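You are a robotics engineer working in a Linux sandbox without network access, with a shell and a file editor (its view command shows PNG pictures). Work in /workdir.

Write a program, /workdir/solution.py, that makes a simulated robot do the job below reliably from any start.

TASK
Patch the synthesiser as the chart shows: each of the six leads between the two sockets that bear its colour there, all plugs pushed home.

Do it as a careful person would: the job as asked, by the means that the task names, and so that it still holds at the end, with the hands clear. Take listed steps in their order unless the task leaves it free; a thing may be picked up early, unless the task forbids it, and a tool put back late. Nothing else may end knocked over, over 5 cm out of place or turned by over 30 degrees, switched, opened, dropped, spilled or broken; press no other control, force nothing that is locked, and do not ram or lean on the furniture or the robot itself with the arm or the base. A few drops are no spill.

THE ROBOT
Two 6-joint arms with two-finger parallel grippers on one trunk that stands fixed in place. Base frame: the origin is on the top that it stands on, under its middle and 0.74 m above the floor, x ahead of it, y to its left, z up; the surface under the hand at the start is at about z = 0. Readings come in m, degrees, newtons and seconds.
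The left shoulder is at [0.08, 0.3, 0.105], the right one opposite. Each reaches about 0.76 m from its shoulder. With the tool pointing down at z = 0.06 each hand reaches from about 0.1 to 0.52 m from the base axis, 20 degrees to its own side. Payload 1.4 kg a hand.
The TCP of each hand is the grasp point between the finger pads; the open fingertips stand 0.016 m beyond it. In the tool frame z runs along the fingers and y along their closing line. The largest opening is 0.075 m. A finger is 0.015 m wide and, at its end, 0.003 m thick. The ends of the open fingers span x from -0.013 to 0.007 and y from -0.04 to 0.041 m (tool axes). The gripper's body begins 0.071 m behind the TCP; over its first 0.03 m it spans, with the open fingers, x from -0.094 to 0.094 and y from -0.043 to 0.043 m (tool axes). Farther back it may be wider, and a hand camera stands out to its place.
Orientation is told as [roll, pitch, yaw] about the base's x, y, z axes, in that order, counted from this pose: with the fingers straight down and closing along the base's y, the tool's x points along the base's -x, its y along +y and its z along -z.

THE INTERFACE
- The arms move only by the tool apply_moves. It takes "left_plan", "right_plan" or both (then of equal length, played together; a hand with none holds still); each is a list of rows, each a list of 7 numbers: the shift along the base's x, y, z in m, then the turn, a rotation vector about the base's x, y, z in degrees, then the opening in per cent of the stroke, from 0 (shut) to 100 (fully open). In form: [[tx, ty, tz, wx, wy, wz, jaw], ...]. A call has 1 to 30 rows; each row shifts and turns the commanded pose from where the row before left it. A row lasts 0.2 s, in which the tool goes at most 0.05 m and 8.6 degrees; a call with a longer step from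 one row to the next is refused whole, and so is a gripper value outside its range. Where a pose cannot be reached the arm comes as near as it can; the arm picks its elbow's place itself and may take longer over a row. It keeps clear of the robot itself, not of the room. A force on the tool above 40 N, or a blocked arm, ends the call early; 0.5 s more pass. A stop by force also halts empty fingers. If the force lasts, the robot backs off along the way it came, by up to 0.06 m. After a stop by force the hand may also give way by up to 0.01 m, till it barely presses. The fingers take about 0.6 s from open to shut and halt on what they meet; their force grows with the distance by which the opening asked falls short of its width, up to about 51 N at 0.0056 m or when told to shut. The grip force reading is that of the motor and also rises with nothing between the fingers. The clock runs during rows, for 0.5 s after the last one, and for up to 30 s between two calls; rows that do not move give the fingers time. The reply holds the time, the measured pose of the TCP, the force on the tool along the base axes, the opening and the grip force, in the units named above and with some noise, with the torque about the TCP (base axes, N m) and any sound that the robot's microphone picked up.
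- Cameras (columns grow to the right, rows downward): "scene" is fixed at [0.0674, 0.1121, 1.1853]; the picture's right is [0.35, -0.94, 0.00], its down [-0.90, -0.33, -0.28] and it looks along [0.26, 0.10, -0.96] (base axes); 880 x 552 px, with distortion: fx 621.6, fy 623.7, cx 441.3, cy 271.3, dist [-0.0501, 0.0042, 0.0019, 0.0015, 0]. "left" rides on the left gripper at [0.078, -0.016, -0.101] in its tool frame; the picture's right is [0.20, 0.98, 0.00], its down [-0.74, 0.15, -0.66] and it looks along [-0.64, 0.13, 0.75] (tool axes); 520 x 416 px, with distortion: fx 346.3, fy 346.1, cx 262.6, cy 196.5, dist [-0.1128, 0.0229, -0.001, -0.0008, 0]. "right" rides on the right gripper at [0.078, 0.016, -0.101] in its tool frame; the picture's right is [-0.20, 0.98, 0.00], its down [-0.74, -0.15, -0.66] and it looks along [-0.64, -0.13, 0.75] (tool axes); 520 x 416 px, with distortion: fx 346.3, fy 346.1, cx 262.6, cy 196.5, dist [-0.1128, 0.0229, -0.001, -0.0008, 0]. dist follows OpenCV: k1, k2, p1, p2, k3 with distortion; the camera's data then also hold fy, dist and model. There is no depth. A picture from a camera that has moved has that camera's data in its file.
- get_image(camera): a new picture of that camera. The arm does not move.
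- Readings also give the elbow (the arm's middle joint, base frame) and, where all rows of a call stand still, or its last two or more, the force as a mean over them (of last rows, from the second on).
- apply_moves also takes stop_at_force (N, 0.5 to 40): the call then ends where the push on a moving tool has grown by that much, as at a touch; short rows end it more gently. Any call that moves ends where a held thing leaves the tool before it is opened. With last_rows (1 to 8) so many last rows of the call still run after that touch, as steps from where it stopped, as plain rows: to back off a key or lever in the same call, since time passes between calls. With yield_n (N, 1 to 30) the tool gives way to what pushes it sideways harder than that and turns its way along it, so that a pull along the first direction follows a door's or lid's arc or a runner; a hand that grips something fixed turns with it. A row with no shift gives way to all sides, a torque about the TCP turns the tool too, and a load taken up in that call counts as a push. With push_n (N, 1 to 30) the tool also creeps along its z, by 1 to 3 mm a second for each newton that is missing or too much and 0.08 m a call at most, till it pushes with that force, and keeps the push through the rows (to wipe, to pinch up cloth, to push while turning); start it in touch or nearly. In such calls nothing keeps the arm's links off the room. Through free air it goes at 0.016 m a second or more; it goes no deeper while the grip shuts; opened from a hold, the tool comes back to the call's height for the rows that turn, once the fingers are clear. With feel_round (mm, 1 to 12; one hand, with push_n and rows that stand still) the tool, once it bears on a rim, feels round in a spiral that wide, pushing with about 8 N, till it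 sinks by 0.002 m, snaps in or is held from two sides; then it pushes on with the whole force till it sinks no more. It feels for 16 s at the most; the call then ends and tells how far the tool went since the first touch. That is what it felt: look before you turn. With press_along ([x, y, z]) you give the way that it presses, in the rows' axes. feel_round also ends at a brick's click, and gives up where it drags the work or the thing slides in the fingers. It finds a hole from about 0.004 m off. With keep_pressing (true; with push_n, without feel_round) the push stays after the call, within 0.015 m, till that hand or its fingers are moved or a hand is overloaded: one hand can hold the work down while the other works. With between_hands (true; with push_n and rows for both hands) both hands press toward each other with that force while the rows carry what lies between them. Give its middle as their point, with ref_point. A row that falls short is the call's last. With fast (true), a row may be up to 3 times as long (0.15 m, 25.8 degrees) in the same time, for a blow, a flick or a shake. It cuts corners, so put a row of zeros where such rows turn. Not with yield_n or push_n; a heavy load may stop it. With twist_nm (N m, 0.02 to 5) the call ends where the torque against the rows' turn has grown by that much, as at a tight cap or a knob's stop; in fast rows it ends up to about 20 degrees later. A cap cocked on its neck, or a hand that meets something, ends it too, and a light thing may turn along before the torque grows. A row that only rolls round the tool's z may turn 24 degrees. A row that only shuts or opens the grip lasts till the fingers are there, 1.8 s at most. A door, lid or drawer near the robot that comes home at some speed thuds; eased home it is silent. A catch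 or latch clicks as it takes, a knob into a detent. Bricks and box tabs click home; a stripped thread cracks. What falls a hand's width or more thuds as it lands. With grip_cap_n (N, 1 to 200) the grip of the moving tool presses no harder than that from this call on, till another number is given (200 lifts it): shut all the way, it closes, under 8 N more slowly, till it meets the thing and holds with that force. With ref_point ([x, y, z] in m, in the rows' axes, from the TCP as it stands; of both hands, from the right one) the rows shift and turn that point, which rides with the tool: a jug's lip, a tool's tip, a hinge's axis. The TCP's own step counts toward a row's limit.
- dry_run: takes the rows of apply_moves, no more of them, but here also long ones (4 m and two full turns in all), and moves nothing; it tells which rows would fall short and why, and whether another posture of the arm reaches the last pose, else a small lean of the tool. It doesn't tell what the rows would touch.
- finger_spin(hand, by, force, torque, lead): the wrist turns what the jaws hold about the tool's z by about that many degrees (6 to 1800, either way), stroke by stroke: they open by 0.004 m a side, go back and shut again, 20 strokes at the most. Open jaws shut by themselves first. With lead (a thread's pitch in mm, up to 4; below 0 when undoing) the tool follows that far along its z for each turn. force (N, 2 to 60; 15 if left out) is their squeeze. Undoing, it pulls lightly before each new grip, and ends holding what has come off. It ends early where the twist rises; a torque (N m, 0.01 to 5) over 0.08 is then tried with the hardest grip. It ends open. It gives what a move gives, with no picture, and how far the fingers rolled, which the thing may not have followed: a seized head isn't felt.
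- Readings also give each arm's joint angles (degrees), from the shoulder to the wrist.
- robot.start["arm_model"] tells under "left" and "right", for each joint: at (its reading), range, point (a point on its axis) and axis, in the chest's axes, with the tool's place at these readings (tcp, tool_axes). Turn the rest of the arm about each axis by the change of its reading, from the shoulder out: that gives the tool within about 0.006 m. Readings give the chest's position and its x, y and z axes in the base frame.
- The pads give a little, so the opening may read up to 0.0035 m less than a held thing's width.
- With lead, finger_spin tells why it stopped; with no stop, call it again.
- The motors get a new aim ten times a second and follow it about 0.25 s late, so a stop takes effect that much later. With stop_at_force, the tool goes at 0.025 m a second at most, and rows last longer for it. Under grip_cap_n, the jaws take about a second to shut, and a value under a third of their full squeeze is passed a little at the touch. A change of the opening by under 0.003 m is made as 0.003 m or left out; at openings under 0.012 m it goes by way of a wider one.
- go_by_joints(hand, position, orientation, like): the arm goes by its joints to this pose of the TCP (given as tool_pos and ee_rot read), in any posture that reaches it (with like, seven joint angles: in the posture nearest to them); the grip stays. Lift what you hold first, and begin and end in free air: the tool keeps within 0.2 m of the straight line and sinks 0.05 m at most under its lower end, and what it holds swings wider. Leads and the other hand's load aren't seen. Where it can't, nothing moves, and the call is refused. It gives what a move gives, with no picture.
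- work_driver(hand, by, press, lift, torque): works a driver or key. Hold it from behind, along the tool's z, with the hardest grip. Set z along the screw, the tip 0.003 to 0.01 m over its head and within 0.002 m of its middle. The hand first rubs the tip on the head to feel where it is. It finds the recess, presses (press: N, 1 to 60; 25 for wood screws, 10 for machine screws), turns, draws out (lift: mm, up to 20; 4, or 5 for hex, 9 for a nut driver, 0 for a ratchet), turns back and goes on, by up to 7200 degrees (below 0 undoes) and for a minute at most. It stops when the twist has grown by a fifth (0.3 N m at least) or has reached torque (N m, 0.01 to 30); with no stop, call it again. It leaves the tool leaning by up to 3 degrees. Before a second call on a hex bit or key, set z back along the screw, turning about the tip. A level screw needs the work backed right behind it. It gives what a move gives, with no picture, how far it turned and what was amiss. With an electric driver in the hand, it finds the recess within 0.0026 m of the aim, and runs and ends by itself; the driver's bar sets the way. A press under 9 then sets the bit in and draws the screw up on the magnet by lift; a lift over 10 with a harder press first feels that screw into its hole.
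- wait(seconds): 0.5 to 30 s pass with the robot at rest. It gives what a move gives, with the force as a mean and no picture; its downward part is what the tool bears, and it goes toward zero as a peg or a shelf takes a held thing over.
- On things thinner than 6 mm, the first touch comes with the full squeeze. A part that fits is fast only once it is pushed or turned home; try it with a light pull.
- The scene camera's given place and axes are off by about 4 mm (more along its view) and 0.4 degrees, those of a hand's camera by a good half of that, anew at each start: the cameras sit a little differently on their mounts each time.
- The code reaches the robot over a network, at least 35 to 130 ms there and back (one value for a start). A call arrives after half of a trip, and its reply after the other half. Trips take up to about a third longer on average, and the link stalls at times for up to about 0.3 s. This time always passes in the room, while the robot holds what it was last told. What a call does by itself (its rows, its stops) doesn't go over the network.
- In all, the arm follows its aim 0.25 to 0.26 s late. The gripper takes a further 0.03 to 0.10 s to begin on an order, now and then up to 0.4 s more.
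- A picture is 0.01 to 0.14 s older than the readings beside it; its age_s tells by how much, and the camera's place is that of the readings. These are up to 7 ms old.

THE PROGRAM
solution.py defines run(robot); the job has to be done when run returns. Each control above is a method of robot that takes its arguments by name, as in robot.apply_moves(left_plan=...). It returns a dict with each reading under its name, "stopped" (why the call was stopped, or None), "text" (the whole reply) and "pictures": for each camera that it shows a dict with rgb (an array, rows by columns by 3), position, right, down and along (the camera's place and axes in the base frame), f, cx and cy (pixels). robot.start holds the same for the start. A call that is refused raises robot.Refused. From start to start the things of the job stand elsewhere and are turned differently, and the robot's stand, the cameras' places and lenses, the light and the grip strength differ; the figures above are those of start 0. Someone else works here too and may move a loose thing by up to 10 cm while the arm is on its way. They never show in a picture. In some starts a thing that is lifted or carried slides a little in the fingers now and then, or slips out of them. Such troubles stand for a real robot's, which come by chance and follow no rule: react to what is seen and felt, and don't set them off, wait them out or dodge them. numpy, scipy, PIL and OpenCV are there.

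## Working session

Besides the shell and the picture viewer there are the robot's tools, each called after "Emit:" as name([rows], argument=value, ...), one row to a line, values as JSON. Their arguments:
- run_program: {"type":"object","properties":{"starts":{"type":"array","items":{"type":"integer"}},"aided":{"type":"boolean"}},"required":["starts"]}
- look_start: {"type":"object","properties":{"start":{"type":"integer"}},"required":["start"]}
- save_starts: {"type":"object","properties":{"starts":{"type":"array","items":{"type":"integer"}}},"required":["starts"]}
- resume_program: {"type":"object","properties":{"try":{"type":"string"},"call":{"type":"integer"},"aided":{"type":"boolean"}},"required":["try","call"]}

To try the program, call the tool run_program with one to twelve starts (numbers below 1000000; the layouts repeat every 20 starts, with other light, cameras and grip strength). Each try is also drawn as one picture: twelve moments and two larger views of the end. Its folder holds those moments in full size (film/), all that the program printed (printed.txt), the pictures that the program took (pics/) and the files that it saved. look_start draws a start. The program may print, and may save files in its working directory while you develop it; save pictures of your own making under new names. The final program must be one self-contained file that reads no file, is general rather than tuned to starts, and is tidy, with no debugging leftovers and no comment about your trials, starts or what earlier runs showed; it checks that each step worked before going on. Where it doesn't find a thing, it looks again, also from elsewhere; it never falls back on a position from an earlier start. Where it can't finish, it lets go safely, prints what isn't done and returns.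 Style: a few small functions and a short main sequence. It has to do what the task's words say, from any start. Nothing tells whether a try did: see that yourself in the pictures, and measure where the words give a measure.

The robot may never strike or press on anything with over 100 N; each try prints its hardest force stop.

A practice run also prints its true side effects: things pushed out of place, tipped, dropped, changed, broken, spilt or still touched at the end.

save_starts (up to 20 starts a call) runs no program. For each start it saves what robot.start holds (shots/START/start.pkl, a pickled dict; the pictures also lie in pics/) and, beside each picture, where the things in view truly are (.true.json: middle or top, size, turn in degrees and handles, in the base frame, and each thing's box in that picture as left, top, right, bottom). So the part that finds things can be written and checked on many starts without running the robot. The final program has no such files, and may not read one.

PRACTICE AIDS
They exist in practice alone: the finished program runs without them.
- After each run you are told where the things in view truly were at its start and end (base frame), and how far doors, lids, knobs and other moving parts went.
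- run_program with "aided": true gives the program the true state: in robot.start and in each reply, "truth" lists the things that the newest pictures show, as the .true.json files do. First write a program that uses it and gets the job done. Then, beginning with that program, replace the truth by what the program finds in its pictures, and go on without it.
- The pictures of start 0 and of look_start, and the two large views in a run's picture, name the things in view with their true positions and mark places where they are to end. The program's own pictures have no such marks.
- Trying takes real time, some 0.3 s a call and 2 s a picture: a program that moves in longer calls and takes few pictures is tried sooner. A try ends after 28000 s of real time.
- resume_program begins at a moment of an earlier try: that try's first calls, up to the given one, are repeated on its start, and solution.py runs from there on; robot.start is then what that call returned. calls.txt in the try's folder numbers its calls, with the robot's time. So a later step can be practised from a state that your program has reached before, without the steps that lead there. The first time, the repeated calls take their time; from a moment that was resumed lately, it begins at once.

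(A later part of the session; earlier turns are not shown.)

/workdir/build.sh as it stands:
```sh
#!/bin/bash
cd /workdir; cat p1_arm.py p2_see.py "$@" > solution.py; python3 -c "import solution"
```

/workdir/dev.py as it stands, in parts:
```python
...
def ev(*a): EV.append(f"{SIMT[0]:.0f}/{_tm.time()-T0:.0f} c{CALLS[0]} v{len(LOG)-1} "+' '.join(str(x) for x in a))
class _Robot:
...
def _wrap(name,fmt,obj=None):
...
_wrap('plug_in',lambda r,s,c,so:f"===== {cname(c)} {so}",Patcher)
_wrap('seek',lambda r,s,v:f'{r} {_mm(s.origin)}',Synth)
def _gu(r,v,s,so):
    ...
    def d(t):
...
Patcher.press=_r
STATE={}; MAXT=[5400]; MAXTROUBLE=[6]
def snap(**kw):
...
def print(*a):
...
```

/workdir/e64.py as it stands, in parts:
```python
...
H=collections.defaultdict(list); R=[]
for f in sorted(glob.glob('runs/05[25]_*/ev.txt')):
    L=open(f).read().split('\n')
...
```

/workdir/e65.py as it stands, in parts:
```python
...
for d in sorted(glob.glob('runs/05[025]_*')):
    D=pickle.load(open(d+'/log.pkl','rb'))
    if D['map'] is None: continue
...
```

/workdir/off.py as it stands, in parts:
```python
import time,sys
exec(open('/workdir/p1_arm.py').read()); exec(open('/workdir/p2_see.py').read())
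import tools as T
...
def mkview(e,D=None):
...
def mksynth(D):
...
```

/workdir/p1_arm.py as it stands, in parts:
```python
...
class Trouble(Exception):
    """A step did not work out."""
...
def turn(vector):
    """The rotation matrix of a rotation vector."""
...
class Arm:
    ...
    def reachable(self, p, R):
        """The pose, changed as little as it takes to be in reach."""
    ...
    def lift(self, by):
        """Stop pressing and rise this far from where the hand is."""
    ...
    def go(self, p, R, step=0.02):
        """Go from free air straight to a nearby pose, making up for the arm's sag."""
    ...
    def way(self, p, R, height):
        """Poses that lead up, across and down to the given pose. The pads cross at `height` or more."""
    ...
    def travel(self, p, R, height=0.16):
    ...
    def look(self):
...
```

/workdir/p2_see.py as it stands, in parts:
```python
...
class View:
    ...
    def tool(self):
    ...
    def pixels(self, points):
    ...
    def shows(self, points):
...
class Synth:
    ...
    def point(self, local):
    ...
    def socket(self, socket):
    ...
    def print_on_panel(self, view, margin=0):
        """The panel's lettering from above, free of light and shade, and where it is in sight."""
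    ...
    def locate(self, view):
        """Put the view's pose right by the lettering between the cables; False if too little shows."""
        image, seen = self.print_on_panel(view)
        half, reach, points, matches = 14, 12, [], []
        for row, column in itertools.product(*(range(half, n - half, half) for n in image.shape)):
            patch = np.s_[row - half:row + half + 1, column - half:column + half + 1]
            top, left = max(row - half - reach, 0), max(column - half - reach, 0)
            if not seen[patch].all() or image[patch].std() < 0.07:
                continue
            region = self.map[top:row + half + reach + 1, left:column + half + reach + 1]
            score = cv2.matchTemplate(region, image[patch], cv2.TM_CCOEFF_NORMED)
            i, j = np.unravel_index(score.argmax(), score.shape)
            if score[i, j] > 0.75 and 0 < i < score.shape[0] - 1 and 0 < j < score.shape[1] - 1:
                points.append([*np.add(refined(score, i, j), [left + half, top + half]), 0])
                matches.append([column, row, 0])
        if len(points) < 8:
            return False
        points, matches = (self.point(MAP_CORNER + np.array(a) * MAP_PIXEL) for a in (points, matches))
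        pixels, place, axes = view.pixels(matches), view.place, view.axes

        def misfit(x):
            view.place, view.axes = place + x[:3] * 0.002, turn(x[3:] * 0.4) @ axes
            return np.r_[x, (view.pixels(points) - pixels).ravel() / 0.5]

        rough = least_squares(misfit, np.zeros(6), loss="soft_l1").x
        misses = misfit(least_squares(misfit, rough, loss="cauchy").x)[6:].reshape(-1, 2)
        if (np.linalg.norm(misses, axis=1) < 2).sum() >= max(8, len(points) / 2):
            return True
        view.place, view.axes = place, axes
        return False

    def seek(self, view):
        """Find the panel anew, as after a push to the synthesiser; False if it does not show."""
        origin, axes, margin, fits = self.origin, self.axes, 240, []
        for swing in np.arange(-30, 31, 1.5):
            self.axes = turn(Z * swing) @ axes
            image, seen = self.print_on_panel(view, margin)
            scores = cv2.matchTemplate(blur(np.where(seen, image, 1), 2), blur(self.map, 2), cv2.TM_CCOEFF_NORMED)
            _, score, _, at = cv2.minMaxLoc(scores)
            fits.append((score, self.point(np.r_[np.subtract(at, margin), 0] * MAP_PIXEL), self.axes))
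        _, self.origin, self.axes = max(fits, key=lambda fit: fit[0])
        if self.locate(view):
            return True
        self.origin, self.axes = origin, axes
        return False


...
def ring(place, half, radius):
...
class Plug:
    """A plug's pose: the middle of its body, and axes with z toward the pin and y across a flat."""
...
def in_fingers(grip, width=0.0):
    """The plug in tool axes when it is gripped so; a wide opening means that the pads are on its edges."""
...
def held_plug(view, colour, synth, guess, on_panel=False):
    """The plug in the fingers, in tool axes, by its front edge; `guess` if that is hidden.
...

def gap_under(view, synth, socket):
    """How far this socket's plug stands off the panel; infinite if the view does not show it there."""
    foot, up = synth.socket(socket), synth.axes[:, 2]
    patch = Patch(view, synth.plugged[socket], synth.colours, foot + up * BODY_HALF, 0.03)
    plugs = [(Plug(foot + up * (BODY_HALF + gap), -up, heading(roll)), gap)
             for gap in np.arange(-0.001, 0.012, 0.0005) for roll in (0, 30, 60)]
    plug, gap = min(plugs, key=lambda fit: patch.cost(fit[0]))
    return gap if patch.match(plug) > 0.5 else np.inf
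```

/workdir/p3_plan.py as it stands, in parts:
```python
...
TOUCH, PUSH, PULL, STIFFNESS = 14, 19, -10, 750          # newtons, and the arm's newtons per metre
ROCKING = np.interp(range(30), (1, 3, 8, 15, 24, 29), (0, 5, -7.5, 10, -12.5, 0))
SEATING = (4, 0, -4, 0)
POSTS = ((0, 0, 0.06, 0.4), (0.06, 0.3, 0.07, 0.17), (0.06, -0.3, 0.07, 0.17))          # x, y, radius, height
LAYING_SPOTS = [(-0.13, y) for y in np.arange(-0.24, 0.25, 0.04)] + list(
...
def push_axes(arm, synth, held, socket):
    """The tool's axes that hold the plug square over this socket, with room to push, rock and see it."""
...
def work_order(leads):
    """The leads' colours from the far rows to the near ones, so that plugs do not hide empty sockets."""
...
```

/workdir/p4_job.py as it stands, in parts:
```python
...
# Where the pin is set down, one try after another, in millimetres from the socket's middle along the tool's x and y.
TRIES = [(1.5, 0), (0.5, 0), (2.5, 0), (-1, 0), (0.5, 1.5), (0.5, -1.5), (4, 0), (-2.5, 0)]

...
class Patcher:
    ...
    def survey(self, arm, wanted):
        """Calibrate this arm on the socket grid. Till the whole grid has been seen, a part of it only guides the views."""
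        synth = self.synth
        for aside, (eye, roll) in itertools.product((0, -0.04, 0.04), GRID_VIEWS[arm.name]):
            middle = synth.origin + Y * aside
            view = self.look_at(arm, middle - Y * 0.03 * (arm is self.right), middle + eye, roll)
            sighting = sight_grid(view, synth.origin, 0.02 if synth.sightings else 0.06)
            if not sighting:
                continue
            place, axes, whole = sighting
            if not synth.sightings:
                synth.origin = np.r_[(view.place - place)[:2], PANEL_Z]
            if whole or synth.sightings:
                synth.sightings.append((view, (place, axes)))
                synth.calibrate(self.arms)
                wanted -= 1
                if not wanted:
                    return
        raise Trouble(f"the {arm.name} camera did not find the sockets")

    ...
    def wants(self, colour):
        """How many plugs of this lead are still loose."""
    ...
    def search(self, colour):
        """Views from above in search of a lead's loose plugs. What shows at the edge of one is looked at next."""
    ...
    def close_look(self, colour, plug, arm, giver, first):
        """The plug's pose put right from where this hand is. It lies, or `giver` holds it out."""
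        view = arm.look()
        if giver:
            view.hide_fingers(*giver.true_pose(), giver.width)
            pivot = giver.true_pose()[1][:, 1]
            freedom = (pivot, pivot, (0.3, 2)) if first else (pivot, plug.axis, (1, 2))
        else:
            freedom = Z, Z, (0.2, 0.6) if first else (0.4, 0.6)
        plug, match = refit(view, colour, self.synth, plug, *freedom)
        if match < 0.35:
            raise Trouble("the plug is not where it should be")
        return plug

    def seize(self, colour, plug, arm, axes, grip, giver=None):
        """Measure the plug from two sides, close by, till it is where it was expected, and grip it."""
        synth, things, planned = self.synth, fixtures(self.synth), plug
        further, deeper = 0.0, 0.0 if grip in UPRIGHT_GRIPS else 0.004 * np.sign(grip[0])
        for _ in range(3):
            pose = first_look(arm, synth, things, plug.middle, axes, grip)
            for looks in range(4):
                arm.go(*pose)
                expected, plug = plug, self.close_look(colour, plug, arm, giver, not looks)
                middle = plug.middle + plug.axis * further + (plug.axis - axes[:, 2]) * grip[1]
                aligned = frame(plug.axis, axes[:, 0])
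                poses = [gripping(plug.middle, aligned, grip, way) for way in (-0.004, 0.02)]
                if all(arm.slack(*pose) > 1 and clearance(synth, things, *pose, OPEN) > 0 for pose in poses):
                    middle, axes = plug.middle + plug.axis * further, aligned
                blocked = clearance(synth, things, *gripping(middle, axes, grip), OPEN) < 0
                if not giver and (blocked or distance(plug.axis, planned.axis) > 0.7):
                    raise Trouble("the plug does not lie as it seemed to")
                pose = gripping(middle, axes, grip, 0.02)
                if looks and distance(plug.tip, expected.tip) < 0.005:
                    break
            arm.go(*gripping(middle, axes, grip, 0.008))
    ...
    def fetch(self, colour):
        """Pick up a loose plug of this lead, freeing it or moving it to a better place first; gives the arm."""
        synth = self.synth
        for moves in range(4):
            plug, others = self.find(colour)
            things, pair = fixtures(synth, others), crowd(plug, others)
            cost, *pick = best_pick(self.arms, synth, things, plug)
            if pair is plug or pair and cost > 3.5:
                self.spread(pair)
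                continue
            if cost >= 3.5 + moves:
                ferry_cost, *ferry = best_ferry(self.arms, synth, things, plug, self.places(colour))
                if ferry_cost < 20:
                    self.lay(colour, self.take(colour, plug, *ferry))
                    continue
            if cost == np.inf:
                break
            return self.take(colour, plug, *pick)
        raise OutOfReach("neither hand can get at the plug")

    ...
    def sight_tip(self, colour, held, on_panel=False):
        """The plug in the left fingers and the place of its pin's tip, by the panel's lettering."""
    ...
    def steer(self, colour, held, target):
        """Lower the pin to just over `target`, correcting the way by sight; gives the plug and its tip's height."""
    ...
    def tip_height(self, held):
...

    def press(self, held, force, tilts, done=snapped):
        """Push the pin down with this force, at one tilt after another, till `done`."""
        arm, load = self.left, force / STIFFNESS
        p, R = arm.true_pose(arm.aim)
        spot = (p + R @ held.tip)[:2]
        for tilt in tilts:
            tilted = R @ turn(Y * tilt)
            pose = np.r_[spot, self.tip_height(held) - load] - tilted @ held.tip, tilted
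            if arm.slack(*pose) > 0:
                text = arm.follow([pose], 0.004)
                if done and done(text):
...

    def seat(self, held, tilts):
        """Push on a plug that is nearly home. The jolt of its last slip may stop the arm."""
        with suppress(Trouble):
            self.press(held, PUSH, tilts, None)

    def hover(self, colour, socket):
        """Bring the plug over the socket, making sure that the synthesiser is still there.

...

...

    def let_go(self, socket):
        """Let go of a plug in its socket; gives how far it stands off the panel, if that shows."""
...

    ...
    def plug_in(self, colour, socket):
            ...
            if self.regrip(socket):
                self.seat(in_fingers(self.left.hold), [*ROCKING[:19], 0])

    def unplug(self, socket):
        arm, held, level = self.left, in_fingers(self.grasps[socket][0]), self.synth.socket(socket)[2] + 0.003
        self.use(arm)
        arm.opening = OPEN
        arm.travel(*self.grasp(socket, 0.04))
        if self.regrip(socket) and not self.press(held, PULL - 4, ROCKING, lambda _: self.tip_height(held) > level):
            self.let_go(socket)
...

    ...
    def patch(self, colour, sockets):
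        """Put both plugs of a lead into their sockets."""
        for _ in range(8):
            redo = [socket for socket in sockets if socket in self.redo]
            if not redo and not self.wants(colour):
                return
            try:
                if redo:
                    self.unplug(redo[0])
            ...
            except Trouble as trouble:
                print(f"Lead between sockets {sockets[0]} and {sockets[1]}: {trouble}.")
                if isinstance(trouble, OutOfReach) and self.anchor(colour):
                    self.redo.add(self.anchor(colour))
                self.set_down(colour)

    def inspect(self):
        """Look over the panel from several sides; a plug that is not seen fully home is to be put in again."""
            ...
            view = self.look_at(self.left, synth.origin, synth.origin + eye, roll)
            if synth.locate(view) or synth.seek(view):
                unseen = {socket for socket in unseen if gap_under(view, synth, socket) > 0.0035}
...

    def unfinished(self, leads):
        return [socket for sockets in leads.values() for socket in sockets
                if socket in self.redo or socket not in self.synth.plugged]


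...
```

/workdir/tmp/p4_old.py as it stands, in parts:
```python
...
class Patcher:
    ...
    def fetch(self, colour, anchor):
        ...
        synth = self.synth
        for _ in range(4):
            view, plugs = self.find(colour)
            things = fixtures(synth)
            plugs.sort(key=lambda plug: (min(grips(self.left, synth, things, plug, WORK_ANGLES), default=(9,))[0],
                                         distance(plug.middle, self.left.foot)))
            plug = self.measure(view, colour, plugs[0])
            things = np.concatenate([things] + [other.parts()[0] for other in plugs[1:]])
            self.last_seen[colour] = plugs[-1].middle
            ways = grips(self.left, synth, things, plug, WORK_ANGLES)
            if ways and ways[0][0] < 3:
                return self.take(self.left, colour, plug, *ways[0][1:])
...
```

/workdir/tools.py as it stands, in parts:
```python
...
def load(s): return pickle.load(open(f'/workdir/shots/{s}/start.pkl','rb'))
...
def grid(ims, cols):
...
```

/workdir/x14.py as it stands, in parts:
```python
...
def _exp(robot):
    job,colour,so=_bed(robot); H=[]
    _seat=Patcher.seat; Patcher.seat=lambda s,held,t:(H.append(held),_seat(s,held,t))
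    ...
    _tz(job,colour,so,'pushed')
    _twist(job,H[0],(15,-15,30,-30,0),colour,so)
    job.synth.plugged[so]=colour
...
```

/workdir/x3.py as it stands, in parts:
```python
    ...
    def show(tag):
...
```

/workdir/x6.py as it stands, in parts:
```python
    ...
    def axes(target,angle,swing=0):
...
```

Emit:
resume_program(try="055_start201", call=697, aided=true)

```text
start 201: the program ran to its end; ended at 1568 s after 41 calls; force stops 1, the hardest at 40 N; side effects: none; picture: runs/057_start201/film.png
truly, at the start (base frame, m): red lead middle [0.455, -0.26, 0.003]; red plug middle [0.347, -0.247, 0.006], turned 92.0 degrees; red plug middle [0.349, -0.282, 0.006], turned 92.0 degrees; yellow lead middle [0.304, 0.45, 0.012]; yellow plug middle [0.197, 0.469, 0.015], turned 89.0 degrees; yellow plug middle [0.196, 0.434, 0.015], turned 89.0 degrees; blue lead middle [0.556, -0.326, 0.003]; blue plug middle [0.449, -0.307, 0.006], turned 89.0 degrees; blue plug middle [0.449, -0.342, 0.006], turned 89.0 degrees; green lead middle [0.303, 0.38, 0.012]; green plug middle [0.196, 0.399, 0.015], turned 89.0 degrees; green plug middle [0.195, 0.364, 0.015], turned 89.0 degrees; purple lead middle [0.498, -0.416, 0.003]; purple plug middle [0.39, -0.399, 0.006], turned 91.0 degrees; purple plug middle [0.391, -0.434, 0.006], turned 91.0 degrees; orange lead middle [0.295, -0.08, 0.012]
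truly, at the end (base frame, m): red lead middle [0.408, 0.233, 0.091]; red plug middle [0.344, 0.207, 0.072], turned 78.0 degrees; red plug middle [0.344, 0.253, 0.072], turned 160.0 degrees; yellow lead middle [0.39, 0.193, 0.1]; yellow plug middle [0.309, 0.254, 0.072], turned 75.0 degrees; yellow plug middle [0.342, 0.115, 0.072], turned 149.0 degrees; blue lead middle [0.336, 0.134, 0.084]; blue plug middle [0.342, 0.069, 0.072], turned 121.0 degrees; blue plug middle [0.308, 0.208, 0.072], turned -23.0 degrees; green lead middle [0.293, 0.123, 0.093]; green plug middle [0.271, 0.162, 0.073], turned 54.0 degrees; green plug middle [0.306, 0.07, 0.072], turned -24.0 degrees; purple lead middle [0.309, -0.07, 0.043]; purple plug middle [0.305, 0.024, 0.072], turned 145.0 degrees; purple plug middle [0.238, -0.227, 0.009], turned -75.0 degrees; orange lead middle [0.317, 0.052, 0.086]
pushed [(0.074, 3, 146.0)] [-7.9, 6.8, 17.8] 0.0112
tw15 [(0.074, 3, 160.0)] [-5.5, 8.8, 11.9] 0.0112
tw-15 [(0.073, 2, 131.0)] [-7.2, 5.3, 15.6] 0.0112
tw30 [(0.074, 2, 174.0)] [-6.0, 6.5, 16.0] 0.0112
tw-30 [(0.072, 0, 117.0)] [-5.8, 4.8, 17.2] 0.0112
tw0 [(0.072, 1, 144.0)] [-5.7, 5.7, 19.9] 0.0112
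0.0015
end [(0.072, 1, 145.0)] [1.3, 0.0, -1.8] 0.021
plugged 11 views 13 calls 738 real 162
```

```bash
cd /workdir && grep -v held_plug runs/057_start201/ev.txt | cut -c1-420 | head; sed -i 's/    job,colour,so=_bed(robot); H=\[\]/    job,colour,so=_bed(robot); H=[]; so=(3,1)/; s/(15,-15,30,-30,0)/(30,-30,30,-30,0)/' x14.py; ./build.sh p3_plan.py p4_job.py dev.py x14.py
```

```text
1528/52 c708 v4 rock 14 4.1: -3.7/6 False
1543/89 c718 v4   ! stopped in row 3 (left hand): the force on the tool passed its limit at 40 N (the readings are from after the stop); the commanded pose is now the measured one ['heard: snap', 'stopped in row 3 (left hand): the force on the tool passed its limit at 40 N (the readings are from after the stop); the commanded pose is now the measured one'] [0.2989, 0.0223, 0.0949] [-3.9, -26.2, -29.7] [0.4, -1.1, 1.9
1543/89 c718 v4 rock 19 -3.7: -6.4/13 -7.0/14 -7.9/13 -9.5/16 -9.8/19 -9.9/18 -10.2/18 -10.4/20 -10.3/19 -7.8/2 True
1550/106 c722 v4 rock 19 -7.8: -9.7/13 -11.1/16 -9.7/18 -10.1/18 False
1568/161 c737 v11 gap_under (5, 1) 1.5 T0
1568/162 c737 v11 let_go 1.5
```

Emit:
resume_program(try="055_start201", call=697, aided=true)

```text
start 201: the program ran to its end; ended at 1559 s after 33 calls; force stops 0; side effects: none; picture: runs/058_start201/film.png
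truly, at the start (base frame, m): red lead middle [0.455, -0.26, 0.003]; red plug middle [0.347, -0.247, 0.006], turned 92.0 degrees; red plug middle [0.349, -0.282, 0.006], turned 92.0 degrees; yellow lead middle [0.304, 0.45, 0.012]; yellow plug middle [0.197, 0.469, 0.015], turned 89.0 degrees; yellow plug middle [0.196, 0.434, 0.015], turned 89.0 degrees; blue lead middle [0.556, -0.326, 0.003]; blue plug middle [0.449, -0.307, 0.006], turned 89.0 degrees; blue plug middle [0.449, -0.342, 0.006], turned 89.0 degrees; green lead middle [0.303, 0.38, 0.012]; green plug middle [0.196, 0.399, 0.015], turned 89.0 degrees; green plug middle [0.195, 0.364, 0.015], turned 89.0 degrees; purple lead middle [0.498, -0.416, 0.003]; purple plug middle [0.39, -0.399, 0.006], turned 91.0 degrees; purple plug middle [0.391, -0.434, 0.006], turned 91.0 degrees; orange lead middle [0.295, -0.08, 0.012]
truly, at the end (base frame, m): red lead middle [0.408, 0.233, 0.091]; red plug middle [0.344, 0.208, 0.072], turned 78.0 degrees; red plug middle [0.344, 0.253, 0.072], turned 160.0 degrees; yellow lead middle [0.39, 0.193, 0.1]; yellow plug middle [0.308, 0.254, 0.072], turned 75.0 degrees; yellow plug middle [0.342, 0.116, 0.072], turned 149.0 degrees; blue lead middle [0.337, 0.134, 0.084]; blue plug middle [0.341, 0.07, 0.072], turned 121.0 degrees; blue plug middle [0.308, 0.208, 0.072], turned -23.0 degrees; green lead middle [0.292, 0.123, 0.094]; green plug middle [0.271, 0.163, 0.073], turned 54.0 degrees; green plug middle [0.305, 0.07, 0.072], turned -25.0 degrees; purple lead middle [0.355, 0.019, 0.067]; purple plug middle [0.306, 0.116, 0.072], turned 158.0 degrees; purple plug middle [0.277, -0.112, 0.017], turned 142.0 degrees; orange lead middle [0.317, 0.049, 0.088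]
pushed [(0.073, 2, 158.0)] [-8.0, 5.6, 12.3] 0.0109
tw30 [(0.072, 2, -173.0)] [-5.2, 5.6, 13.8] 0.0109
tw-30 [(0.072, 2, 130.0)] [-4.7, 2.0, 17.6] 0.0109
tw30 [(0.072, 3, -174.0)] [-3.0, 2.7, 17.7] 0.0109
tw-30 [(0.072, 1, 130.0)] [-4.9, 2.3, 18.9] 0.0109
tw0 [(0.072, 1, 157.0)] [-2.2, 2.6, 21.3] 0.0109
0.001
end [(0.072, 1, 158.0)] [0.6, -0.4, -1.8] 0.021
plugged 11 views 13 calls 730 real 161
```

```bash
cd /workdir && cat > e61.py <<'E'
import glob,re,collections,numpy as np
G=collections.defaultdict(list); J=[]
for f in sorted(glob.glob('runs/05[025]_*/ev.txt')):
    L=open(f).read().split('\n'); n=0
    for i,l in enumerate(L):
        if 'grip left' in l: n=0
        m=re.search(r'rock 14 (-?[\d.]+): (-?[\d.]+)/(-?\d+) (True|False)',l)
        if not m: continue
        pv=[x for x in L[i-2:i] if 'held_plug' in x]
        if not pv: continue
        tip=[float(x) for x in re.search(r'tip\(\d, \d\)\[(.*?)\]',pv[-1]).group(1).split()]
        depth=float(m.group(2))-(float(m.group(1))-tip[2]); n+=1
        nx=[x for x in L[i+1:i+4] if 'held_plug' in x or ' rock ' in x][:1]
        if not nx: continue
        if 'PANEL' in nx[0]:
            t=re.search(r'T\d+/z(\d+)',nx[0])
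            if t: G[('out' if int(t.group(1))>=85 else 'in-missed',n==1)].append(depth)
            if t and int(t.group(1))>=85:
                t2=[float(x) for x in re.search(r'tip\(\d, \d\)\[(.*?)\]',nx[0]).group(1).split()]; J.append((tip[0],tip[1],t2[0],t2[1],n))
        else:
            ok=any('snap' in x for x in L[i:i+4]); G[('pushed-snap' if ok else 'pushed-nosnap',n==1)].append(depth)
for k in sorted(G): print(k,len(G[k]),sorted(collections.Counter(np.floor(G[k]).astype(int).tolist()).items()))
J=np.array(J); 
for first in (1,0):
    K=J[(J[:,4]==1)==first]; print(first,len(K),'before',K[:,:2].mean(0).round(1),K[:,:2].std(0).round(1),'after',K[:,2:4].mean(0).round(1),K[:,2:4].std(0).round(1),'move',(K[:,2:4]-K[:,:2]).mean(0).round(1),(K[:,2:4]-K[:,:2]).std(0).round(1))
E
python3 e61.py
```

```text
('in-missed', False) 3 [(-4, 2), (-2, 1)]
('in-missed', True) 15 [(-4, 10), (-3, 4), (-2, 1)]
('out', False) 78 [(-5, 1), (-4, 1), (-3, 3), (-2, 27), (-1, 26), (0, 1), (1, 3), (2, 1), (3, 9), (4, 4), (7, 1), (8, 1)]
('out', True) 77 [(-4, 1), (-3, 9), (-2, 30), (-1, 24), (0, 5), (1, 1), (2, 3), (3, 3), (4, 1)]
('pushed-nosnap', False) 3 [(-13, 1), (-10, 1), (-8, 1)]
('pushed-nosnap', True) 3 [(-9, 2), (-4, 1)]
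('pushed-snap', False) 101 [(-9, 11), (-8, 28), (-7, 12), (-6, 8), (-5, 35), (-4, 7)]
('pushed-snap', True) 230 [(-10, 2), (-9, 8), (-8, 43), (-7, 67), (-6, 43), (-5, 49), (-4, 17), (-2, 1)]
1 77 before [-1.4  0.3] [0.8 0.7] after [-0.8  0.3] [2.7 1.6] move [ 0.6 -0. ] [2.3 1.3]
0 78 before [-0.7  0.4] [2.  1.2] after [ 1.1 -0.4] [3.1 1.7] move [ 1.8 -0.8] [2.7 1.5]
```

```bash
cd /workdir && for r in 200 219 209 212; do python3 sum.py 055_start$r | cut -c1-260 | grep -B1 -A2 '!!' | grep -v '^--' | tail -7; echo; done
```

```text
c723 purple: SPREAD PAIR[529 -235 3] h126 d50 SPREAD PAIR[524 -235 11] h154 d-6 SPREAD PAIR[532 -236 10] h-44 d-6 SPREAD PAIR[528 -241 9] h-69 d5 
    !! c769 v177 neither hand can get at the plug.
   c769 purple: SPREAD PAIR[516 -246 10] h-68 d5 SPREAD PAIR[498 -250 6] h-161 d-10 SPREAD PAIR[500 -255 9] h-75 d3 Ra114 M272....-0.2|(-1.9,0.7)..-3.5 push2 s-0.6 g1.0 => (51) 1868/4696
c892 purple: v217[334 -65 19] h-115 d2 La70 M147....-6.8 push5 s-0.5 g1.0 => (31) 1978/5004

c724 orange: v202[342 -241 15] h-122 d2 v202lL(-7,7,5)t14m.77 v203lL(1,-6,-1)t34m.63 v204lL(6,-10,-14)t10m.50 v205lL(5,0,-13)t13m.54 
    !! c740 v205 the plug does not lie as it seemed to.
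   c740 orange: v208[345 -238 14] h-117 d4 v208lL(-5,7,2)t22m.80 La-45l24 M123 v212lH(7,-1,-2)t2m.95.bb..-6.0 push4 s-0.3 g2.0 => (42) 1600/4290
c805 purple: v222[377 -384 8] h177 d1 Ra114 M384 <stopped in row 13 (right hand): the held thing lef> 
    !! c820 v223 the right arm stopped short.
   c822 purple: v226[392 -390 4] h-121 d5 Ra114 M293 v230lH(8,-2,-8)t6m.95.....-5.6 push2 s-1.1 g2.0 => (51) 1751/4668
c880 purple: v240[299 -234 15] h-105 d7 Ra114l-12 M137.....-5.6 push5 s-0.4 g1.0 => (31) 1845/4968

c620 orange: v167[334 -10 16] h-103 d12 v167lL(-1,2,0)t33m.91 
    !! c632 v168 the plug does not lie as it seemed to.
   c632 orange: v171[331 -9 18] h-109 d3 La80 M143.....-7.0 push3 s-1.6 g1.0 => (42) 1420/3828
c702 purple: v187[360 -251 4] h-152 d4 Ra114 M203 v192lH(1,-1,-9)t6m.95.....-6.7 push1 s-0.4 g1.0 => (51) 1545/4158

c645 purple: v162[371 -158 14] h-97 d9 v166rL(-0,2,-0)t12m.53 v167rL(-1,7,-0)t35m.55 
    !! c676 v167 the plug does not lie as it seemed to.
   c676 purple: v172[382 -156 18] h-120 d5 v172lL(1,8,-3)t23m.39 v173lL(-1,-2,3)t2m.40 lw v174lL(-1,7,-4)t9m.32 
    !! c699 v174 the plug is not where it should be.
   c699 purple: v178[384 -171 18] h-84 d32 v179rL(0,0,1)t10m.58 Ra114 M214 v180lH(-6,0,-2)t21m.91.....-4.6 push4 s-1.7 g1.0 => (51) 1601/4315
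c753 purple: v190[295 -206 16] h-117 d4 Ra114 M139...-4.9 push1 s-0.6 g0.5 => (31) 1713/4631
```

```bash
cd /workdir && awk '{c=substr($2,2)+0} c>=723&&c<=830' runs/055_start200/ev.txt | grep "purple\|spread\|measure" | cut -d' ' -f3- | cut -c1-130 | sed 's/  */ /g' | head -50; python3 v.py 055_start200 165,166,169,172,175,178,181,184 4 0.9
```

```text
v166 ----- start purple
v168 loose_plugs purple PAIR[ 528. -236. 19.] h127 d44
v169 loose_plugs purple PAIR[ 534. -241. 6.] h-58 d4
v169 measure ok PAIR[ 529. -235. 3.] h126 d50
v169 spread PAIR[ 529. -235. 3.] h126 d50
v172 loose_plugs purple PAIR[ 523. -234. 7.] h150 d-5
v173 loose_plugs purple PAIR[ 535. -235. 5.] h-57 d4
v173 measure ok PAIR[ 524. -235. 11.] h154 d-6
v173 spread PAIR[ 524. -235. 11.] h154 d-6
v174 loose_plugs purple PAIR[ 533. -237. 5.] h-48 d-2
v175 loose_plugs purple PAIR[ 532. -230. 7.] h-156 d-9
v175 measure ok PAIR[ 532. -236. 10.] h-44 d-6
v175 spread PAIR[ 532. -236. 10.] h-44 d-6
v176 loose_plugs purple [ 521. -246. 6.] h-70 d-1; [ 542. -227. 5.] h-31 d-0
v177 loose_plugs purple [ 523. -243. 6.] h-66 d7; [ 545. -225. 8.] h-17 d14
v177 measure ok [ 520. -244. 9.] h-69 d5
v177 spread PAIR[ 528. -241. 9.] h-69 d5
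v177 ----- start purple
v178 loose_plugs purple [ 509. -249. 7.] h-68 d8; [ 525. -236. 7.] h-39 d6
v179 loose_plugs purple PAIR[ 518. -243. 7.] h-55 d14
v179 measure ok [ 509. -249. 10.] h-68 d5
v179 spread PAIR[ 516. -246. 10.] h-68 d5
v191 loose_plugs purple [ 506. -247. 6.] h-49 d4
v192 loose_plugs purple PAIR[ 499. -249. 6.] h-164 d-6
v193 measure ok PAIR[ 498. -250. 6.] h-161 d-10
v193 spread PAIR[ 498. -250. 6.] h-161 d-10
v196 loose_plugs purple [ 492. -257. 7.] h-76 d5; PAIR[ 500. -252. 23.] h124 d54
v197 loose_plugs purple PAIR[ 495. -251. 7.] h144 d-10
v197 measure ok [ 493. -257. 9.] h-75 d3
v197 spread PAIR[ 500. -255. 9.] h-75 d3
v198 loose_plugs purple [ 482. -259. 7.] h-84 d5; [ 508. -248. 6.] h-47 d0
```

View /workdir/tmp/s.png

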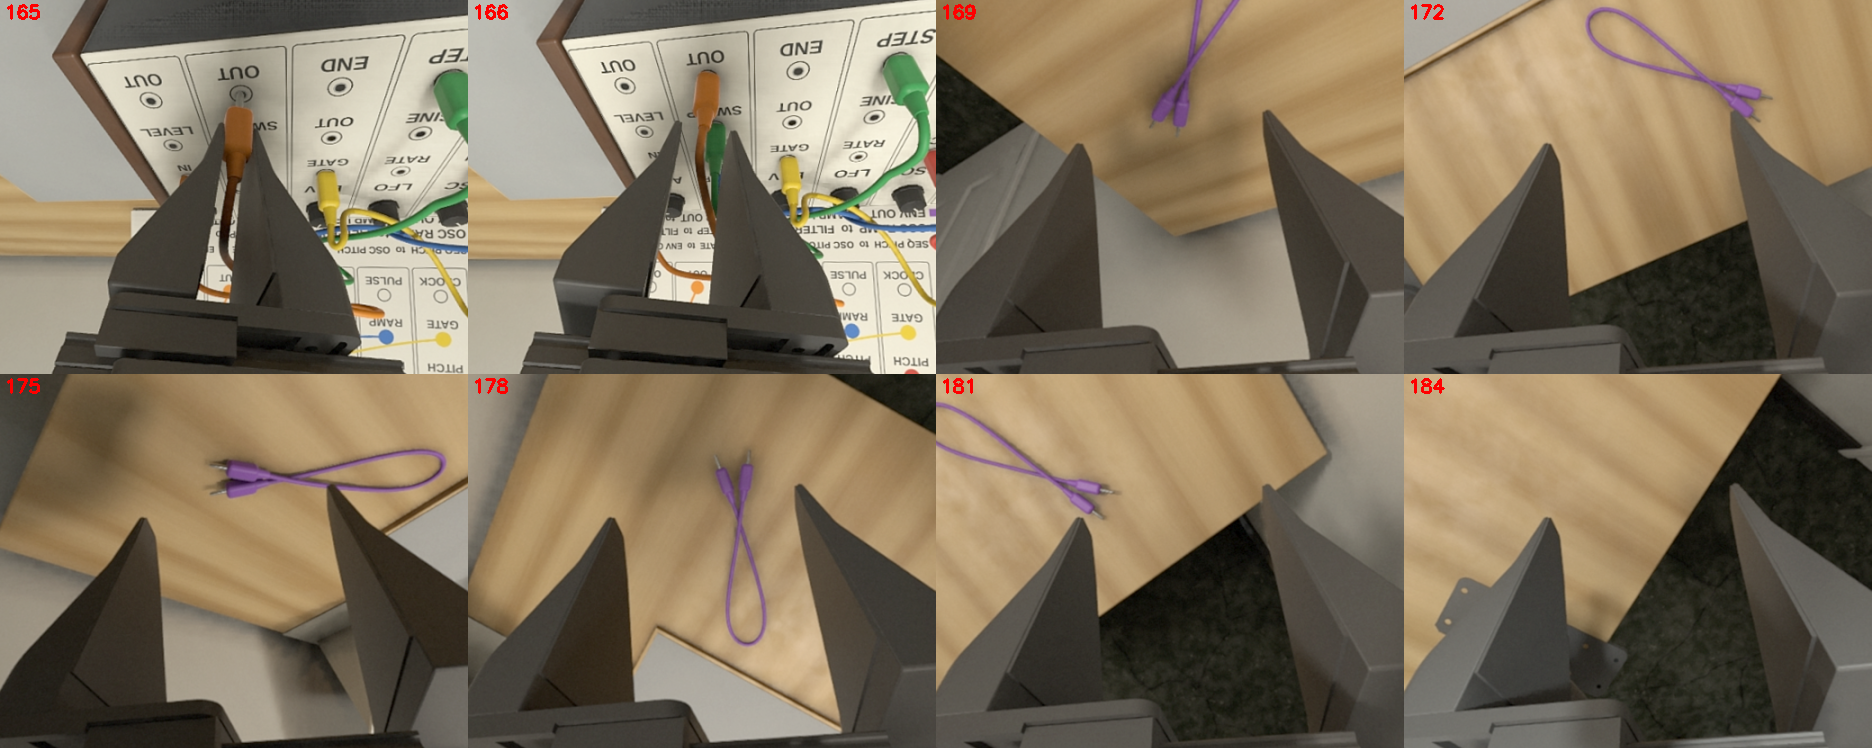

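```bash
cd /workdir && mkdir -p old8 && cp p?_*.py old8/ && grep -c NOLOC runs/05[025]_*/ev.txt | grep -v ":0" ; cat > e66.py <<'E'
import sys,glob,pickle
src=open('off.py').read().replace("exec(open('/workdir/p2_see.py').read())","exec(open('/workdir/p2_see.py').read().replace('len(points) < 8','not setattr(view,\"np_\",len(points)) and len(points) < 4').replace('max(8, len(points) / 2)','max(4, len(points) / 2)'))")
exec(src)
for d in sorted(glob.glob('runs/05[25]_*')):
    if 'NOLOC' not in open(d+'/ev.txt').read() and '216' not in d: continue
    D=pickle.load(open(d+'/log.pkl','rb')); s=mksynth(D); out=[]
    for i,e in enumerate(D['log']):
        if not (e.get('located') is False or '216' in d and i in(246,248,250,260)): continue
        e['pic']['rgb']=cv2.imdecode(e['pic']['rgb'],1); v=mkview(e); p0=v.tool()[0]
        ok=s.locate(v); out.append(f"{i}:n{v.np_}"+(str(((v.tool()[0]-p0)*1000).round(1)) if ok else ' no'))
    print(d,' '.join(out))
E
python3 e66.py
```

```text
runs/055_start216/ev.txt:28
runs/055_start216 246:n4[-3.1  0.6 -1.5] 248:n5[-3.3  0.4 -1.2] 250:n5[-2.   2.1 -1.1] 260:n10[-3.1  0.5 -1.3] 261:n7 no 262:n3 no 263:n8[-3.6  0.5 -1.4] 264:n10[-3.   0.4 -0.7] 265:n2 no 266:n5[-2.6  0.6 -1.2] 267:n6[-2.3  1.1 -1.1] 268:n7[-2.   1.4 -0.3] 269:n6[-2.4  0.8 -1.1] 270:n5[-1.3  1.9 -1.5] 271:n8 no 272:n6[-1.7  1.7 -1.1] 274:n3 no 275:n2 no 276:n8[-3.   0.4 -1.3] 277:n7[-3.2  0.2 -1. ] 278:n5[-3.3  0.2 -0.3] 279:n3 no 280:n4[-3.5  0.3 -1.1] 281:n4[-3.7  0.2 -0.8] 282:n3 no 283:n4[-3.7  0.2 -0.1] 284:n4 no 285:n4[-1.6  1.7 -1.5] 286:n9[-2.3  1.  -0.3] 287:n8[-2.   1.4 -1.3] 288:n6[-2.2  1.5 -1.3] 289:n7[-3.4  0.3 -1.1]
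```

```bash
cd /workdir && cat > e67.py <<'E'
import sys,glob,pickle
p=open('/workdir/p2_see.py').read()
p=p.replace("half, reach, points, matches = 14, 12, [], []","half, reach, points, matches = 14, 12, [], []; view.tried=view.good=0")
p=p.replace("            region = self.map[top","            view.tried+=1\n            region = self.map[top")
p=p.replace('len(points) < 8','len(points) < 4').replace("        if (np.linalg.norm(misses, axis=1) < 2).sum() >=","        view.good=(np.linalg.norm(misses, axis=1) < 2).sum()\n        if (np.linalg.norm(misses, axis=1) < 2).sum() >=")
exec(open('off.py').read().replace("exec(open('/workdir/p2_see.py').read())","exec(p)"))
R={0:[],1:[],2:[]}
for d in sorted(glob.glob('runs/055_*')):
    D=pickle.load(open(d+'/log.pkl','rb'))
    if D['map'] is None: continue
    for i,e in enumerate(D['log']):
        if not (e['tag'].startswith(('hover','let_go')) or 'inspect' in e['tag'] or e.get('located') is False): continue
        e['pic']['rgb']=cv2.imdecode(e['pic']['rgb'],1)
        for k,sh in enumerate((Z*0,Y*0.046,X*0.036)):
            if k and i%3: continue
            s=mksynth(D); s.origin=s.point(sh); v=mkview(e); s.locate(v); R[k].append((v.good,v.tried,d[-3:],i,e['tag'][:8]))
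for k in R:
    a=np.array([r[:2] for r in R[k]]); q=a[:,0]/np.maximum(a[:,1],1)
    print(k,len(a),'good pct',np.percentile(a[:,0],[0,5,25,50,75,100]),'ratio (good>=5)',np.percentile(q[a[:,0]>=5],[0,2,5,25,50,75,95,100]).round(2) if (a[:,0]>=5).any() else None,(a[:,0]>=5).sum(),(a[:,0]>=8).sum())
print([r for r in R[0] if r[0]<0.4*r[1] or r[0]<5])
E
time python3 e67.py | cut -c1-1500
```

```text
0 345 good pct [  0.   4.  44.  80. 117. 221.] ratio (good>=5) [0.15 0.2  0.44 0.64 0.7  0.74 0.82 1.  ] 325 311
1 105 good pct [ 0.  0.  7. 29. 46. 85.] ratio (good>=5) [0.15 0.16 0.2  0.27 0.32 0.35 0.41 0.43] 81 77
2 105 good pct [ 0.  2.  7. 18. 31. 62.] ratio (good>=5) [0.06 0.08 0.08 0.13 0.15 0.19 0.24 0.27] 87 77
[(np.int64(17), 44, '202', 139, 'let_go<g'), (np.int64(4), 10, '216', 246, 'hover<pu'), (0, 1, '216', 247, 'hover<pu'), (0, 0, '216', 249, 'hover<pu'), (0, 0, '216', 251, 'hover<pu'), (np.int64(2), 18, '216', 261, 'sight_ti'), (0, 16, '216', 262, 'sight_ti'), (np.int64(4), 28, '216', 263, 'sight_ti'), (np.int64(6), 38, '216', 264, 'sight_ti'), (0, 23, '216', 265, 'sight_ti'), (np.int64(4), 23, '216', 266, 'sight_ti'), (np.int64(5), 29, '216', 267, 'sight_ti'), (np.int64(7), 32, '216', 268, 'sight_ti'), (np.int64(5), 30, '216', 269, 'sight_ti'), (np.int64(4), 28, '216', 270, 'sight_ti'), (np.int64(3), 28, '216', 271, 'sight_ti'), (np.int64(5), 30, '216', 272, 'sight_ti'), (0, 20, '216', 274, 'sight_ti'), (0, 20, '216', 275, 'sight_ti'), (np.int64(6), 24, '216', 276, 'sight_ti'), (np.int64(6), 21, '216', 277, 'sight_ti'), (np.int64(5), 22, '216', 278, 'sight_ti'), (0, 28, '216', 279, 'sight_ti'), (np.int64(4), 23, '216', 280, 'sight_ti'), (np.int64(4), 22, '216', 281, 'sight_ti'), (0, 20, '216', 282, 'sight_ti'), (np.int64(4), 26, '216', 283, 'sight_ti'), (np.int64(3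), 25, '216', 284, 'sight_ti'), (np.int64(4), 29, '216', 285, 'sight_ti'), (np.int64(7), 30, '216', 286, 'sight_ti'), (np.int64(6), 33, '216', 287, 'sight_ti'), (np.int64(5), 33, '216', 288, 'sight_ti'), (np.int64(5), 30, '216', 289, 'sight_ti')]
real	4m11.439s
user	4m8.041s
sys	0m6.773s
```

```bash
cd /workdir && python3 - <<'E'
def sub(f,a,b,n=1):
    s=open(f).read(); assert s.count(a)==n,(f,a,s.count(a)); open(f,'w').write(s.replace(a,b))
# --- locate
sub('p2_see.py','''        """Put the view's pose right by the lettering between the cables; False if too little shows."""
        image, seen = self.print_on_panel(view)
        half, reach, points, matches = 14, 12, [], []
''','''        """Put the view's pose right by the lettering between the cables; gives the share of it that agrees."""
        image, seen = self.print_on_panel(view)
        half, reach, lettered, points, matches = 14, 12, 0, [], []
''')
sub('p2_see.py','''                continue
            region = self.map''','''                continue
            lettered += 1
            region = self.map''')
sub('p2_see.py','''        if len(points) < 8:
            return False
        points, matches''','''        if len(points) < 4:
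            return 0
        points, matches''')
sub('p2_see.py','''        if (np.linalg.norm(misses, axis=1) < 2).sum() >= max(8, len(points) / 2):
            return True
        view.place, view.axes = place, axes
        return False
''','''        agreeing = (np.linalg.norm(misses, axis=1) < 2).sum()
        if agreeing >= max(4, len(points) / 2):
            return agreeing / max(lettered, 18)
        view.place, view.axes = place, axes
        return 0

    def in_place(self, view):
        """Whether the view shows the panel where it is thought to be. Its sockets alone also agree one column off."""
        return self.locate(view) > 0.4
''')
sub('p2_see.py','''        """Find the panel anew, as after a push to the synthesiser; False if it does not show."""
        origin, axes,''','''        """Make sure of the panel's place, or find it anew after a push; False if it does not show."""
        if self.in_place(view):
            return True
        origin, axes,''')
sub('p2_see.py','''        if self.locate(view):
            return True
        self.origin, self.axes = origin, axes''','''        if self.in_place(view):
            return True
        self.origin, self.axes = origin, axes''')
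sub('p2_see.py','''def gap_under(view''','''def crossed(view, synth, socket):
    """Whether a lead shows so close by this socket that it might get caught under a plug there."""
    points = synth.socket(socket) + ring(0.002, 0, 0.006)
    columns, rows = view.pixels(points[view.shows(points)]).astype(int).T
    return any((view.colour(colour)[rows, columns] > 0.5).any() for colour in synth.colours)


def gap_under(view''')
# --- plan constants
sub('p3_plan.py','''ROCKING = np.interp(range(30), (1, 3, 8, 15, 24, 29), (0, 5, -7.5, 10, -12.5, 0))
SEATING = (4, 0, -4, 0)
''','''# Ways to work a plug while it is pushed, step by step as (tilt, twist).
STRAIGHT = [(0, 0)]
ROCKING = [(tilt, 0) for tilt in np.interp(range(30), (1, 3, 8, 15, 24, 29), (0, 5, -7.5, 10, -12.5, 0))]
SEATING = [(4, 0), (0, 0), (-4, 0), (0, 0)]
TWISTING = [(0, twist) for twist in (15, -15, 30, -30, 30, -30, 0)]          # squeezes out a lead caught under it
''')
f='p4_job.py'
sub(f,'''TRIES = [(1.5, 0), (0.5, 0), (2.5, 0), (-1, 0), (0.5, 1.5), (0.5, -1.5), (4, 0), (-2.5, 0)]''',
'''TRIES = [(1.5, 0), (0.5, 0), (2.5, 0), (-1, 0), (0.5, 1.5), (0.5, -1.5), (1, 0), (4, 0), (-2.5, 0), (1, 3), (1, -3)]''')
sub(f,'''        """Calibrate this arm on the socket grid. Till the whole grid has been seen, a part of it only guides the views."""''',
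'''        """Calibrate this arm on the socket grid. Till all of it has been seen, a part of it only guides the views."""''')
sub(f,'''            raise Trouble("the plug is not where it should be")
        return plug
''','''            raise Trouble("the plug is not where it should be")
        if not giver and plug.axis[2] > 0:          # the pin of a lying plug never points upward
            return Plug(plug.middle, plug.axis * [1, 1, 0])
        return plug
''')
sub(f,"if pair is plug or pair and cost > 3.5:","if pair is plug or pair and cost > 3.5 + moves:")
sub(f,'''    def press(self, held, force, tilts, done=snapped):
        """Push the pin down with this force, at one tilt after another, till `done`."""''','''    def press(self, held, force, steps, done=snapped):
        """Push the pin down with this force, at one tilt and twist after another, till `done`."""''')
sub(f,'''        for tilt in tilts:
            tilted = R @ turn(Y * tilt)
''','''        for tilt, twist in steps:
            tilted = turn(Z * twist) @ R @ turn(Y * tilt)
''')
sub(f,'''    def seat(self, held, tilts):''','''    def seat(self, held, steps):''')
sub(f,"self.press(held, PUSH, tilts, None)","self.press(held, PUSH, steps, None)")
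s=open(f).read()
a=s.index("    def hover(self"); b=s.index("    def let_go(self")
s=s[:a]+'''    def hover(self, socket):
        """Bring the plug over the socket, making sure that the synthesiser is there; gives the view and tool axes."""
        arm, synth, held, found = self.left, self.synth, in_fingers(self.left.hold), False
        for back in (0.04, 0.07, 0.02, 0.1):
            R = push_axes(arm, synth, held, socket)
            arm.travel(synth.socket(socket) + Z * 0.03 - R @ held.tip, R)
            view = arm.look()
            if synth.in_place(view) or found:
                return view, R
            overview = (synth.socket(socket) + synth.origin) / 2 + Z * (0.04 + back) - X * back
            arm.travel(*arm.reachable(overview - R @ held.tip, R))
            found = synth.seek(arm.look())
        raise Trouble("the panel is not where it was")

    def push_home(self, colour, socket):
        """Set the pin in the socket and push till it snaps or sticks fast. A miss shows where its tip truly is."""
        arm, synth = self.left, self.synth
        view, R = self.hover(socket)
        target, held = synth.socket(socket), held_plug(view, colour, synth, in_fingers(arm.hold, arm.width))
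        twisting = TWISTING if crossed(view, synth, socket) else []
        for offset in TRIES:
            aim = target + (R @ np.r_[offset, 0] * [1, 1, 0]) / 1000
            arm.go(aim + Z * 0.009 - R @ held.tip, R, 0.008)
            held, level = self.steer(colour, held, aim)
            home = self.press(held, TOUCH, STRAIGHT)
            depth = level - self.tip_height(held)
            if home or depth > 0.0035 and self.press(held, PUSH, ROCKING + twisting):
                return self.seat(held, SEATING + twisting)          # it snaps a little short of its seat
            if depth > 0.0035 and not self.pull_out(held, PULL, level):
                return
            if depth > 0.002:          # the pin was in the socket's mouth or the plug has slid, so touch the bare panel
                arm.lift(0.018)
                arm.go(target + R[:, 1] * 0.012 + Z * 0.009 - R @ held.tip, R, 0.008)
                self.press(held, TOUCH, STRAIGHT * 2, None)
            held = self.sight_tip(colour, held, on_panel=True)[0]
            arm.lift(0.018)
        raise Trouble("the pin did not go into the socket")

    def pull_out(self, held, force, level):
        """Pull and rock the plug till its tip is above this level; False if it sticks."""
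        return self.press(held, force, ROCKING, lambda _: self.tip_height(held) > level + 0.003)

'''+s[b:]
open(f,'w').write(s)
sub(f,"self.seat(in_fingers(self.left.hold), [*ROCKING[:19], 0])","self.seat(in_fingers(self.left.hold), ROCKING[:13] + TWISTING)")
sub(f,'''        arm, held, level = self.left, in_fingers(self.grasps[socket][0]), self.synth.socket(socket)[2] + 0.003
''','''        arm, held = self.left, in_fingers(self.grasps[socket][0])
''')
sub(f,"not self.press(held, PULL - 4, ROCKING, lambda _: self.tip_height(held) > level):","not self.pull_out(held, PULL - 4, self.synth.socket(socket)[2]):")
sub(f,'''        """Put both plugs of a lead into their sockets."""
        for _ in range(8):
            redo = [socket for socket in sockets if socket in self.redo]
            if not redo and not self.wants(colour):
                return
            try:
''','''        """Put both plugs of a lead into their sockets, or leave it for later: another lead may be in its way."""
        troubles = 0
        while troubles < 4 and self.unfinished(sockets):
            redo = [socket for socket in sockets if socket in self.redo]
            try:
''')
sub(f,'''                print(f"Lead between sockets {sockets[0]} and {sockets[1]}: {trouble}.")
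''','''                print(f"Lead between sockets {sockets[0]} and {sockets[1]}: {trouble}.")
                troubles += 1
''')
sub(f,"if synth.locate(view) or synth.seek(view):","if synth.seek(view):")
sub(f,'''    def unfinished(self, leads):
        return [socket for sockets in leads.values() for socket in sockets
                if socket in self.redo or socket not in self.synth.plugged]
''','''    def unfinished(self, sockets):
        return [socket for socket in sockets if socket in self.redo or socket not in self.synth.plugged]
''')
sub(f,'''        for _ in range(3):
            for colour in work_order(leads):
                job.patch(colour, leads[colour])
            job.inspect()
            if not job.unfinished(leads):
                break
        else:
            print(f"Not done: no plug is home in the sockets {job.unfinished(leads)}, given as (column, row).")
''','''        for _ in range(4):
            for colour in work_order(leads):
                job.patch(colour, leads[colour])
            job.inspect()
            empty = job.unfinished(sum(leads.values(), []))
            if not empty:
                break
        else:
            print(f"Not done: no plug is home in the sockets {empty}, given as (column, row).")
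''')
sub('dev.py',"MAXT=[5400]; MAXTROUBLE=[6]","MAXT=[6600]; MAXTROUBLE=[9]")
sub('dev.py',"_wrap('seek',","_wrap('crossed',lambda r,v,s,so:r and f'{so}')\n_wrap('in_place',lambda r,s,v:not r and 'NO',Synth)\n_wrap('seek',")
E
sed -n '/def patch/,/def inspect/p' p4_job.py; cat sum.py
```

```text
    def patch(self, colour, sockets):
        """Put both plugs of a lead into their sockets, or leave it for later: another lead may be in its way."""
        troubles = 0
        while troubles < 4 and self.unfinished(sockets):
            redo = [socket for socket in sockets if socket in self.redo]
            try:
                if redo:
                    self.unplug(redo[0])
                else:
                    grip = upright_grip(self.left, self.synth, set(sockets) - set(self.synth.plugged))
                    self.stand_up(colour, self.fetch(colour), grip)
                if not self.anchor(colour):
                    sockets, side = route(self.synth, sockets, self.last_seen[colour])
                    self.lay_tail(colour, sockets[0], side)
                self.plug_in(colour, next(socket for socket in sockets if socket not in self.synth.plugged))
            except Trouble as trouble:
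                print(f"Lead between sockets {sockets[0]} and {sockets[1]}: {trouble}.")
                troubles += 1
                if isinstance(trouble, OutOfReach) and self.anchor(colour):
                    self.redo.add(self.anchor(colour))
                self.set_down(colour)

    def inspect(self):
import sys,glob,re
for d in sorted(glob.glob(f'/workdir/runs/{sys.argv[1]}*')):
    print('##',d.split('/')[-1]); line=''; home=False
    try: L=open(d+'/ev.txt').read().split('\n')
    except Exception: continue
    for l in L:
        w=l.split()
        if len(w)<4: continue
        k=w[3]; r=re.sub(r'\s+',' ',re.sub(r'\[\s+','[',' '.join(w[4:]))).replace('. ',' ').replace('.]',']').replace(' ]',']')
        if k=='-----': line+=f"{w[1]} {r[6:]}:"
        elif k=='refit':
            m=[float(x) for x in re.search(r'\[([^\]]*)\]',r).group(1).split()]; tn,ma=re.search(r' t(\d+) m(\S+)',r).groups()
            if w[4][1:]=='L' and line.endswith(':'): line+=f" {w[2]}"+re.search(r'm\S+ (\[.*?\] h\S+ d\S+)',r).group(1)
            if max(map(abs,m))>7 or float(ma)<0.6 or int(tn)>20: line+=f" {w[2]}{w[4]}({m[0]:.0f},{m[1]:.0f},{m[2]:.0f})t{tn}m{ma[1:]}"
        elif k in('seek','inspect'): line+=f' {k.upper()} {r}'
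        elif k in('lay','spread'): line+=f' {k.upper()} {r}'
        elif k=='measure' and 'REJECT' in r: line+=f' {w[2]}{r}'
        elif k=='let_go': line+=f' g{w[4]}'
        elif k=='unplug': line+=' UNPLUG'
        elif k=='take': line+=f" {r[0].upper()}{w[5]}{w[6] if w[6]!='l0' else ''}"
        elif k=='best_ferry': line+=f" F{w[4]}"
        elif k=='best_meetings': line+=' M'+w[4][4:]
        elif k=='grip' and not(0.0105<float(w[5][1:])<0.0115 or 0.0015<float(w[5][1:])<0.0024): line+=f" {w[4][0]}{w[5].replace('0.0','')}"
        elif k=='HOME': home=True
        elif k=='held_plug':
            t=re.search(r'T(\d+)/',r); m=[[float(x) for x in g.split()] for g in re.findall(r'\[([^\]]*)\]',r)]
            if home: line+=f" H({m[1][0]:.1f},{m[1][1]:.1f},{m[1][2]:.0f})"+('?' if 'NOLOC' in r else ''); home=False
            elif 'PANEL' in r: line+='|b' if 'BLIND' in r else f"|({m[1][0]:.1f},{m[1][1]:.1f})"
            else: line+='?' if 'NOLOC' in r else 'b' if 'BLIND' in r else '.'
        elif k=='rock':
            n=len(w)-7
            if w[4]=='14': line+=f"{w[6].split('/')[0]}" if n else 'X'
            elif w[-1]=='False' and n==4 and float(w[4])>0: line+=f" s{float(w[-2].split('/')[0])-float(w[5][:-1]):.1f}"
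            else: line+=f" {'push' if float(w[4])>0 else 'pull'}{n}{'' if w[-1]=='True' else '!'}"
        elif k=='!' and 'snap' not in r and 'stops so' not in r: line+=' <'+r.replace("None ['heard: ",'').replace("']",'')[:50]+'>'
        elif k=='PRINT': print(line,'\n    !!',w[1],w[2],r.split(': ',1)[-1]); line='   '
        elif k=='plug_in': print(line,'=>',r[-6:].replace(', ',''),w[0]); line=''
    if line.strip(): print(line)
```

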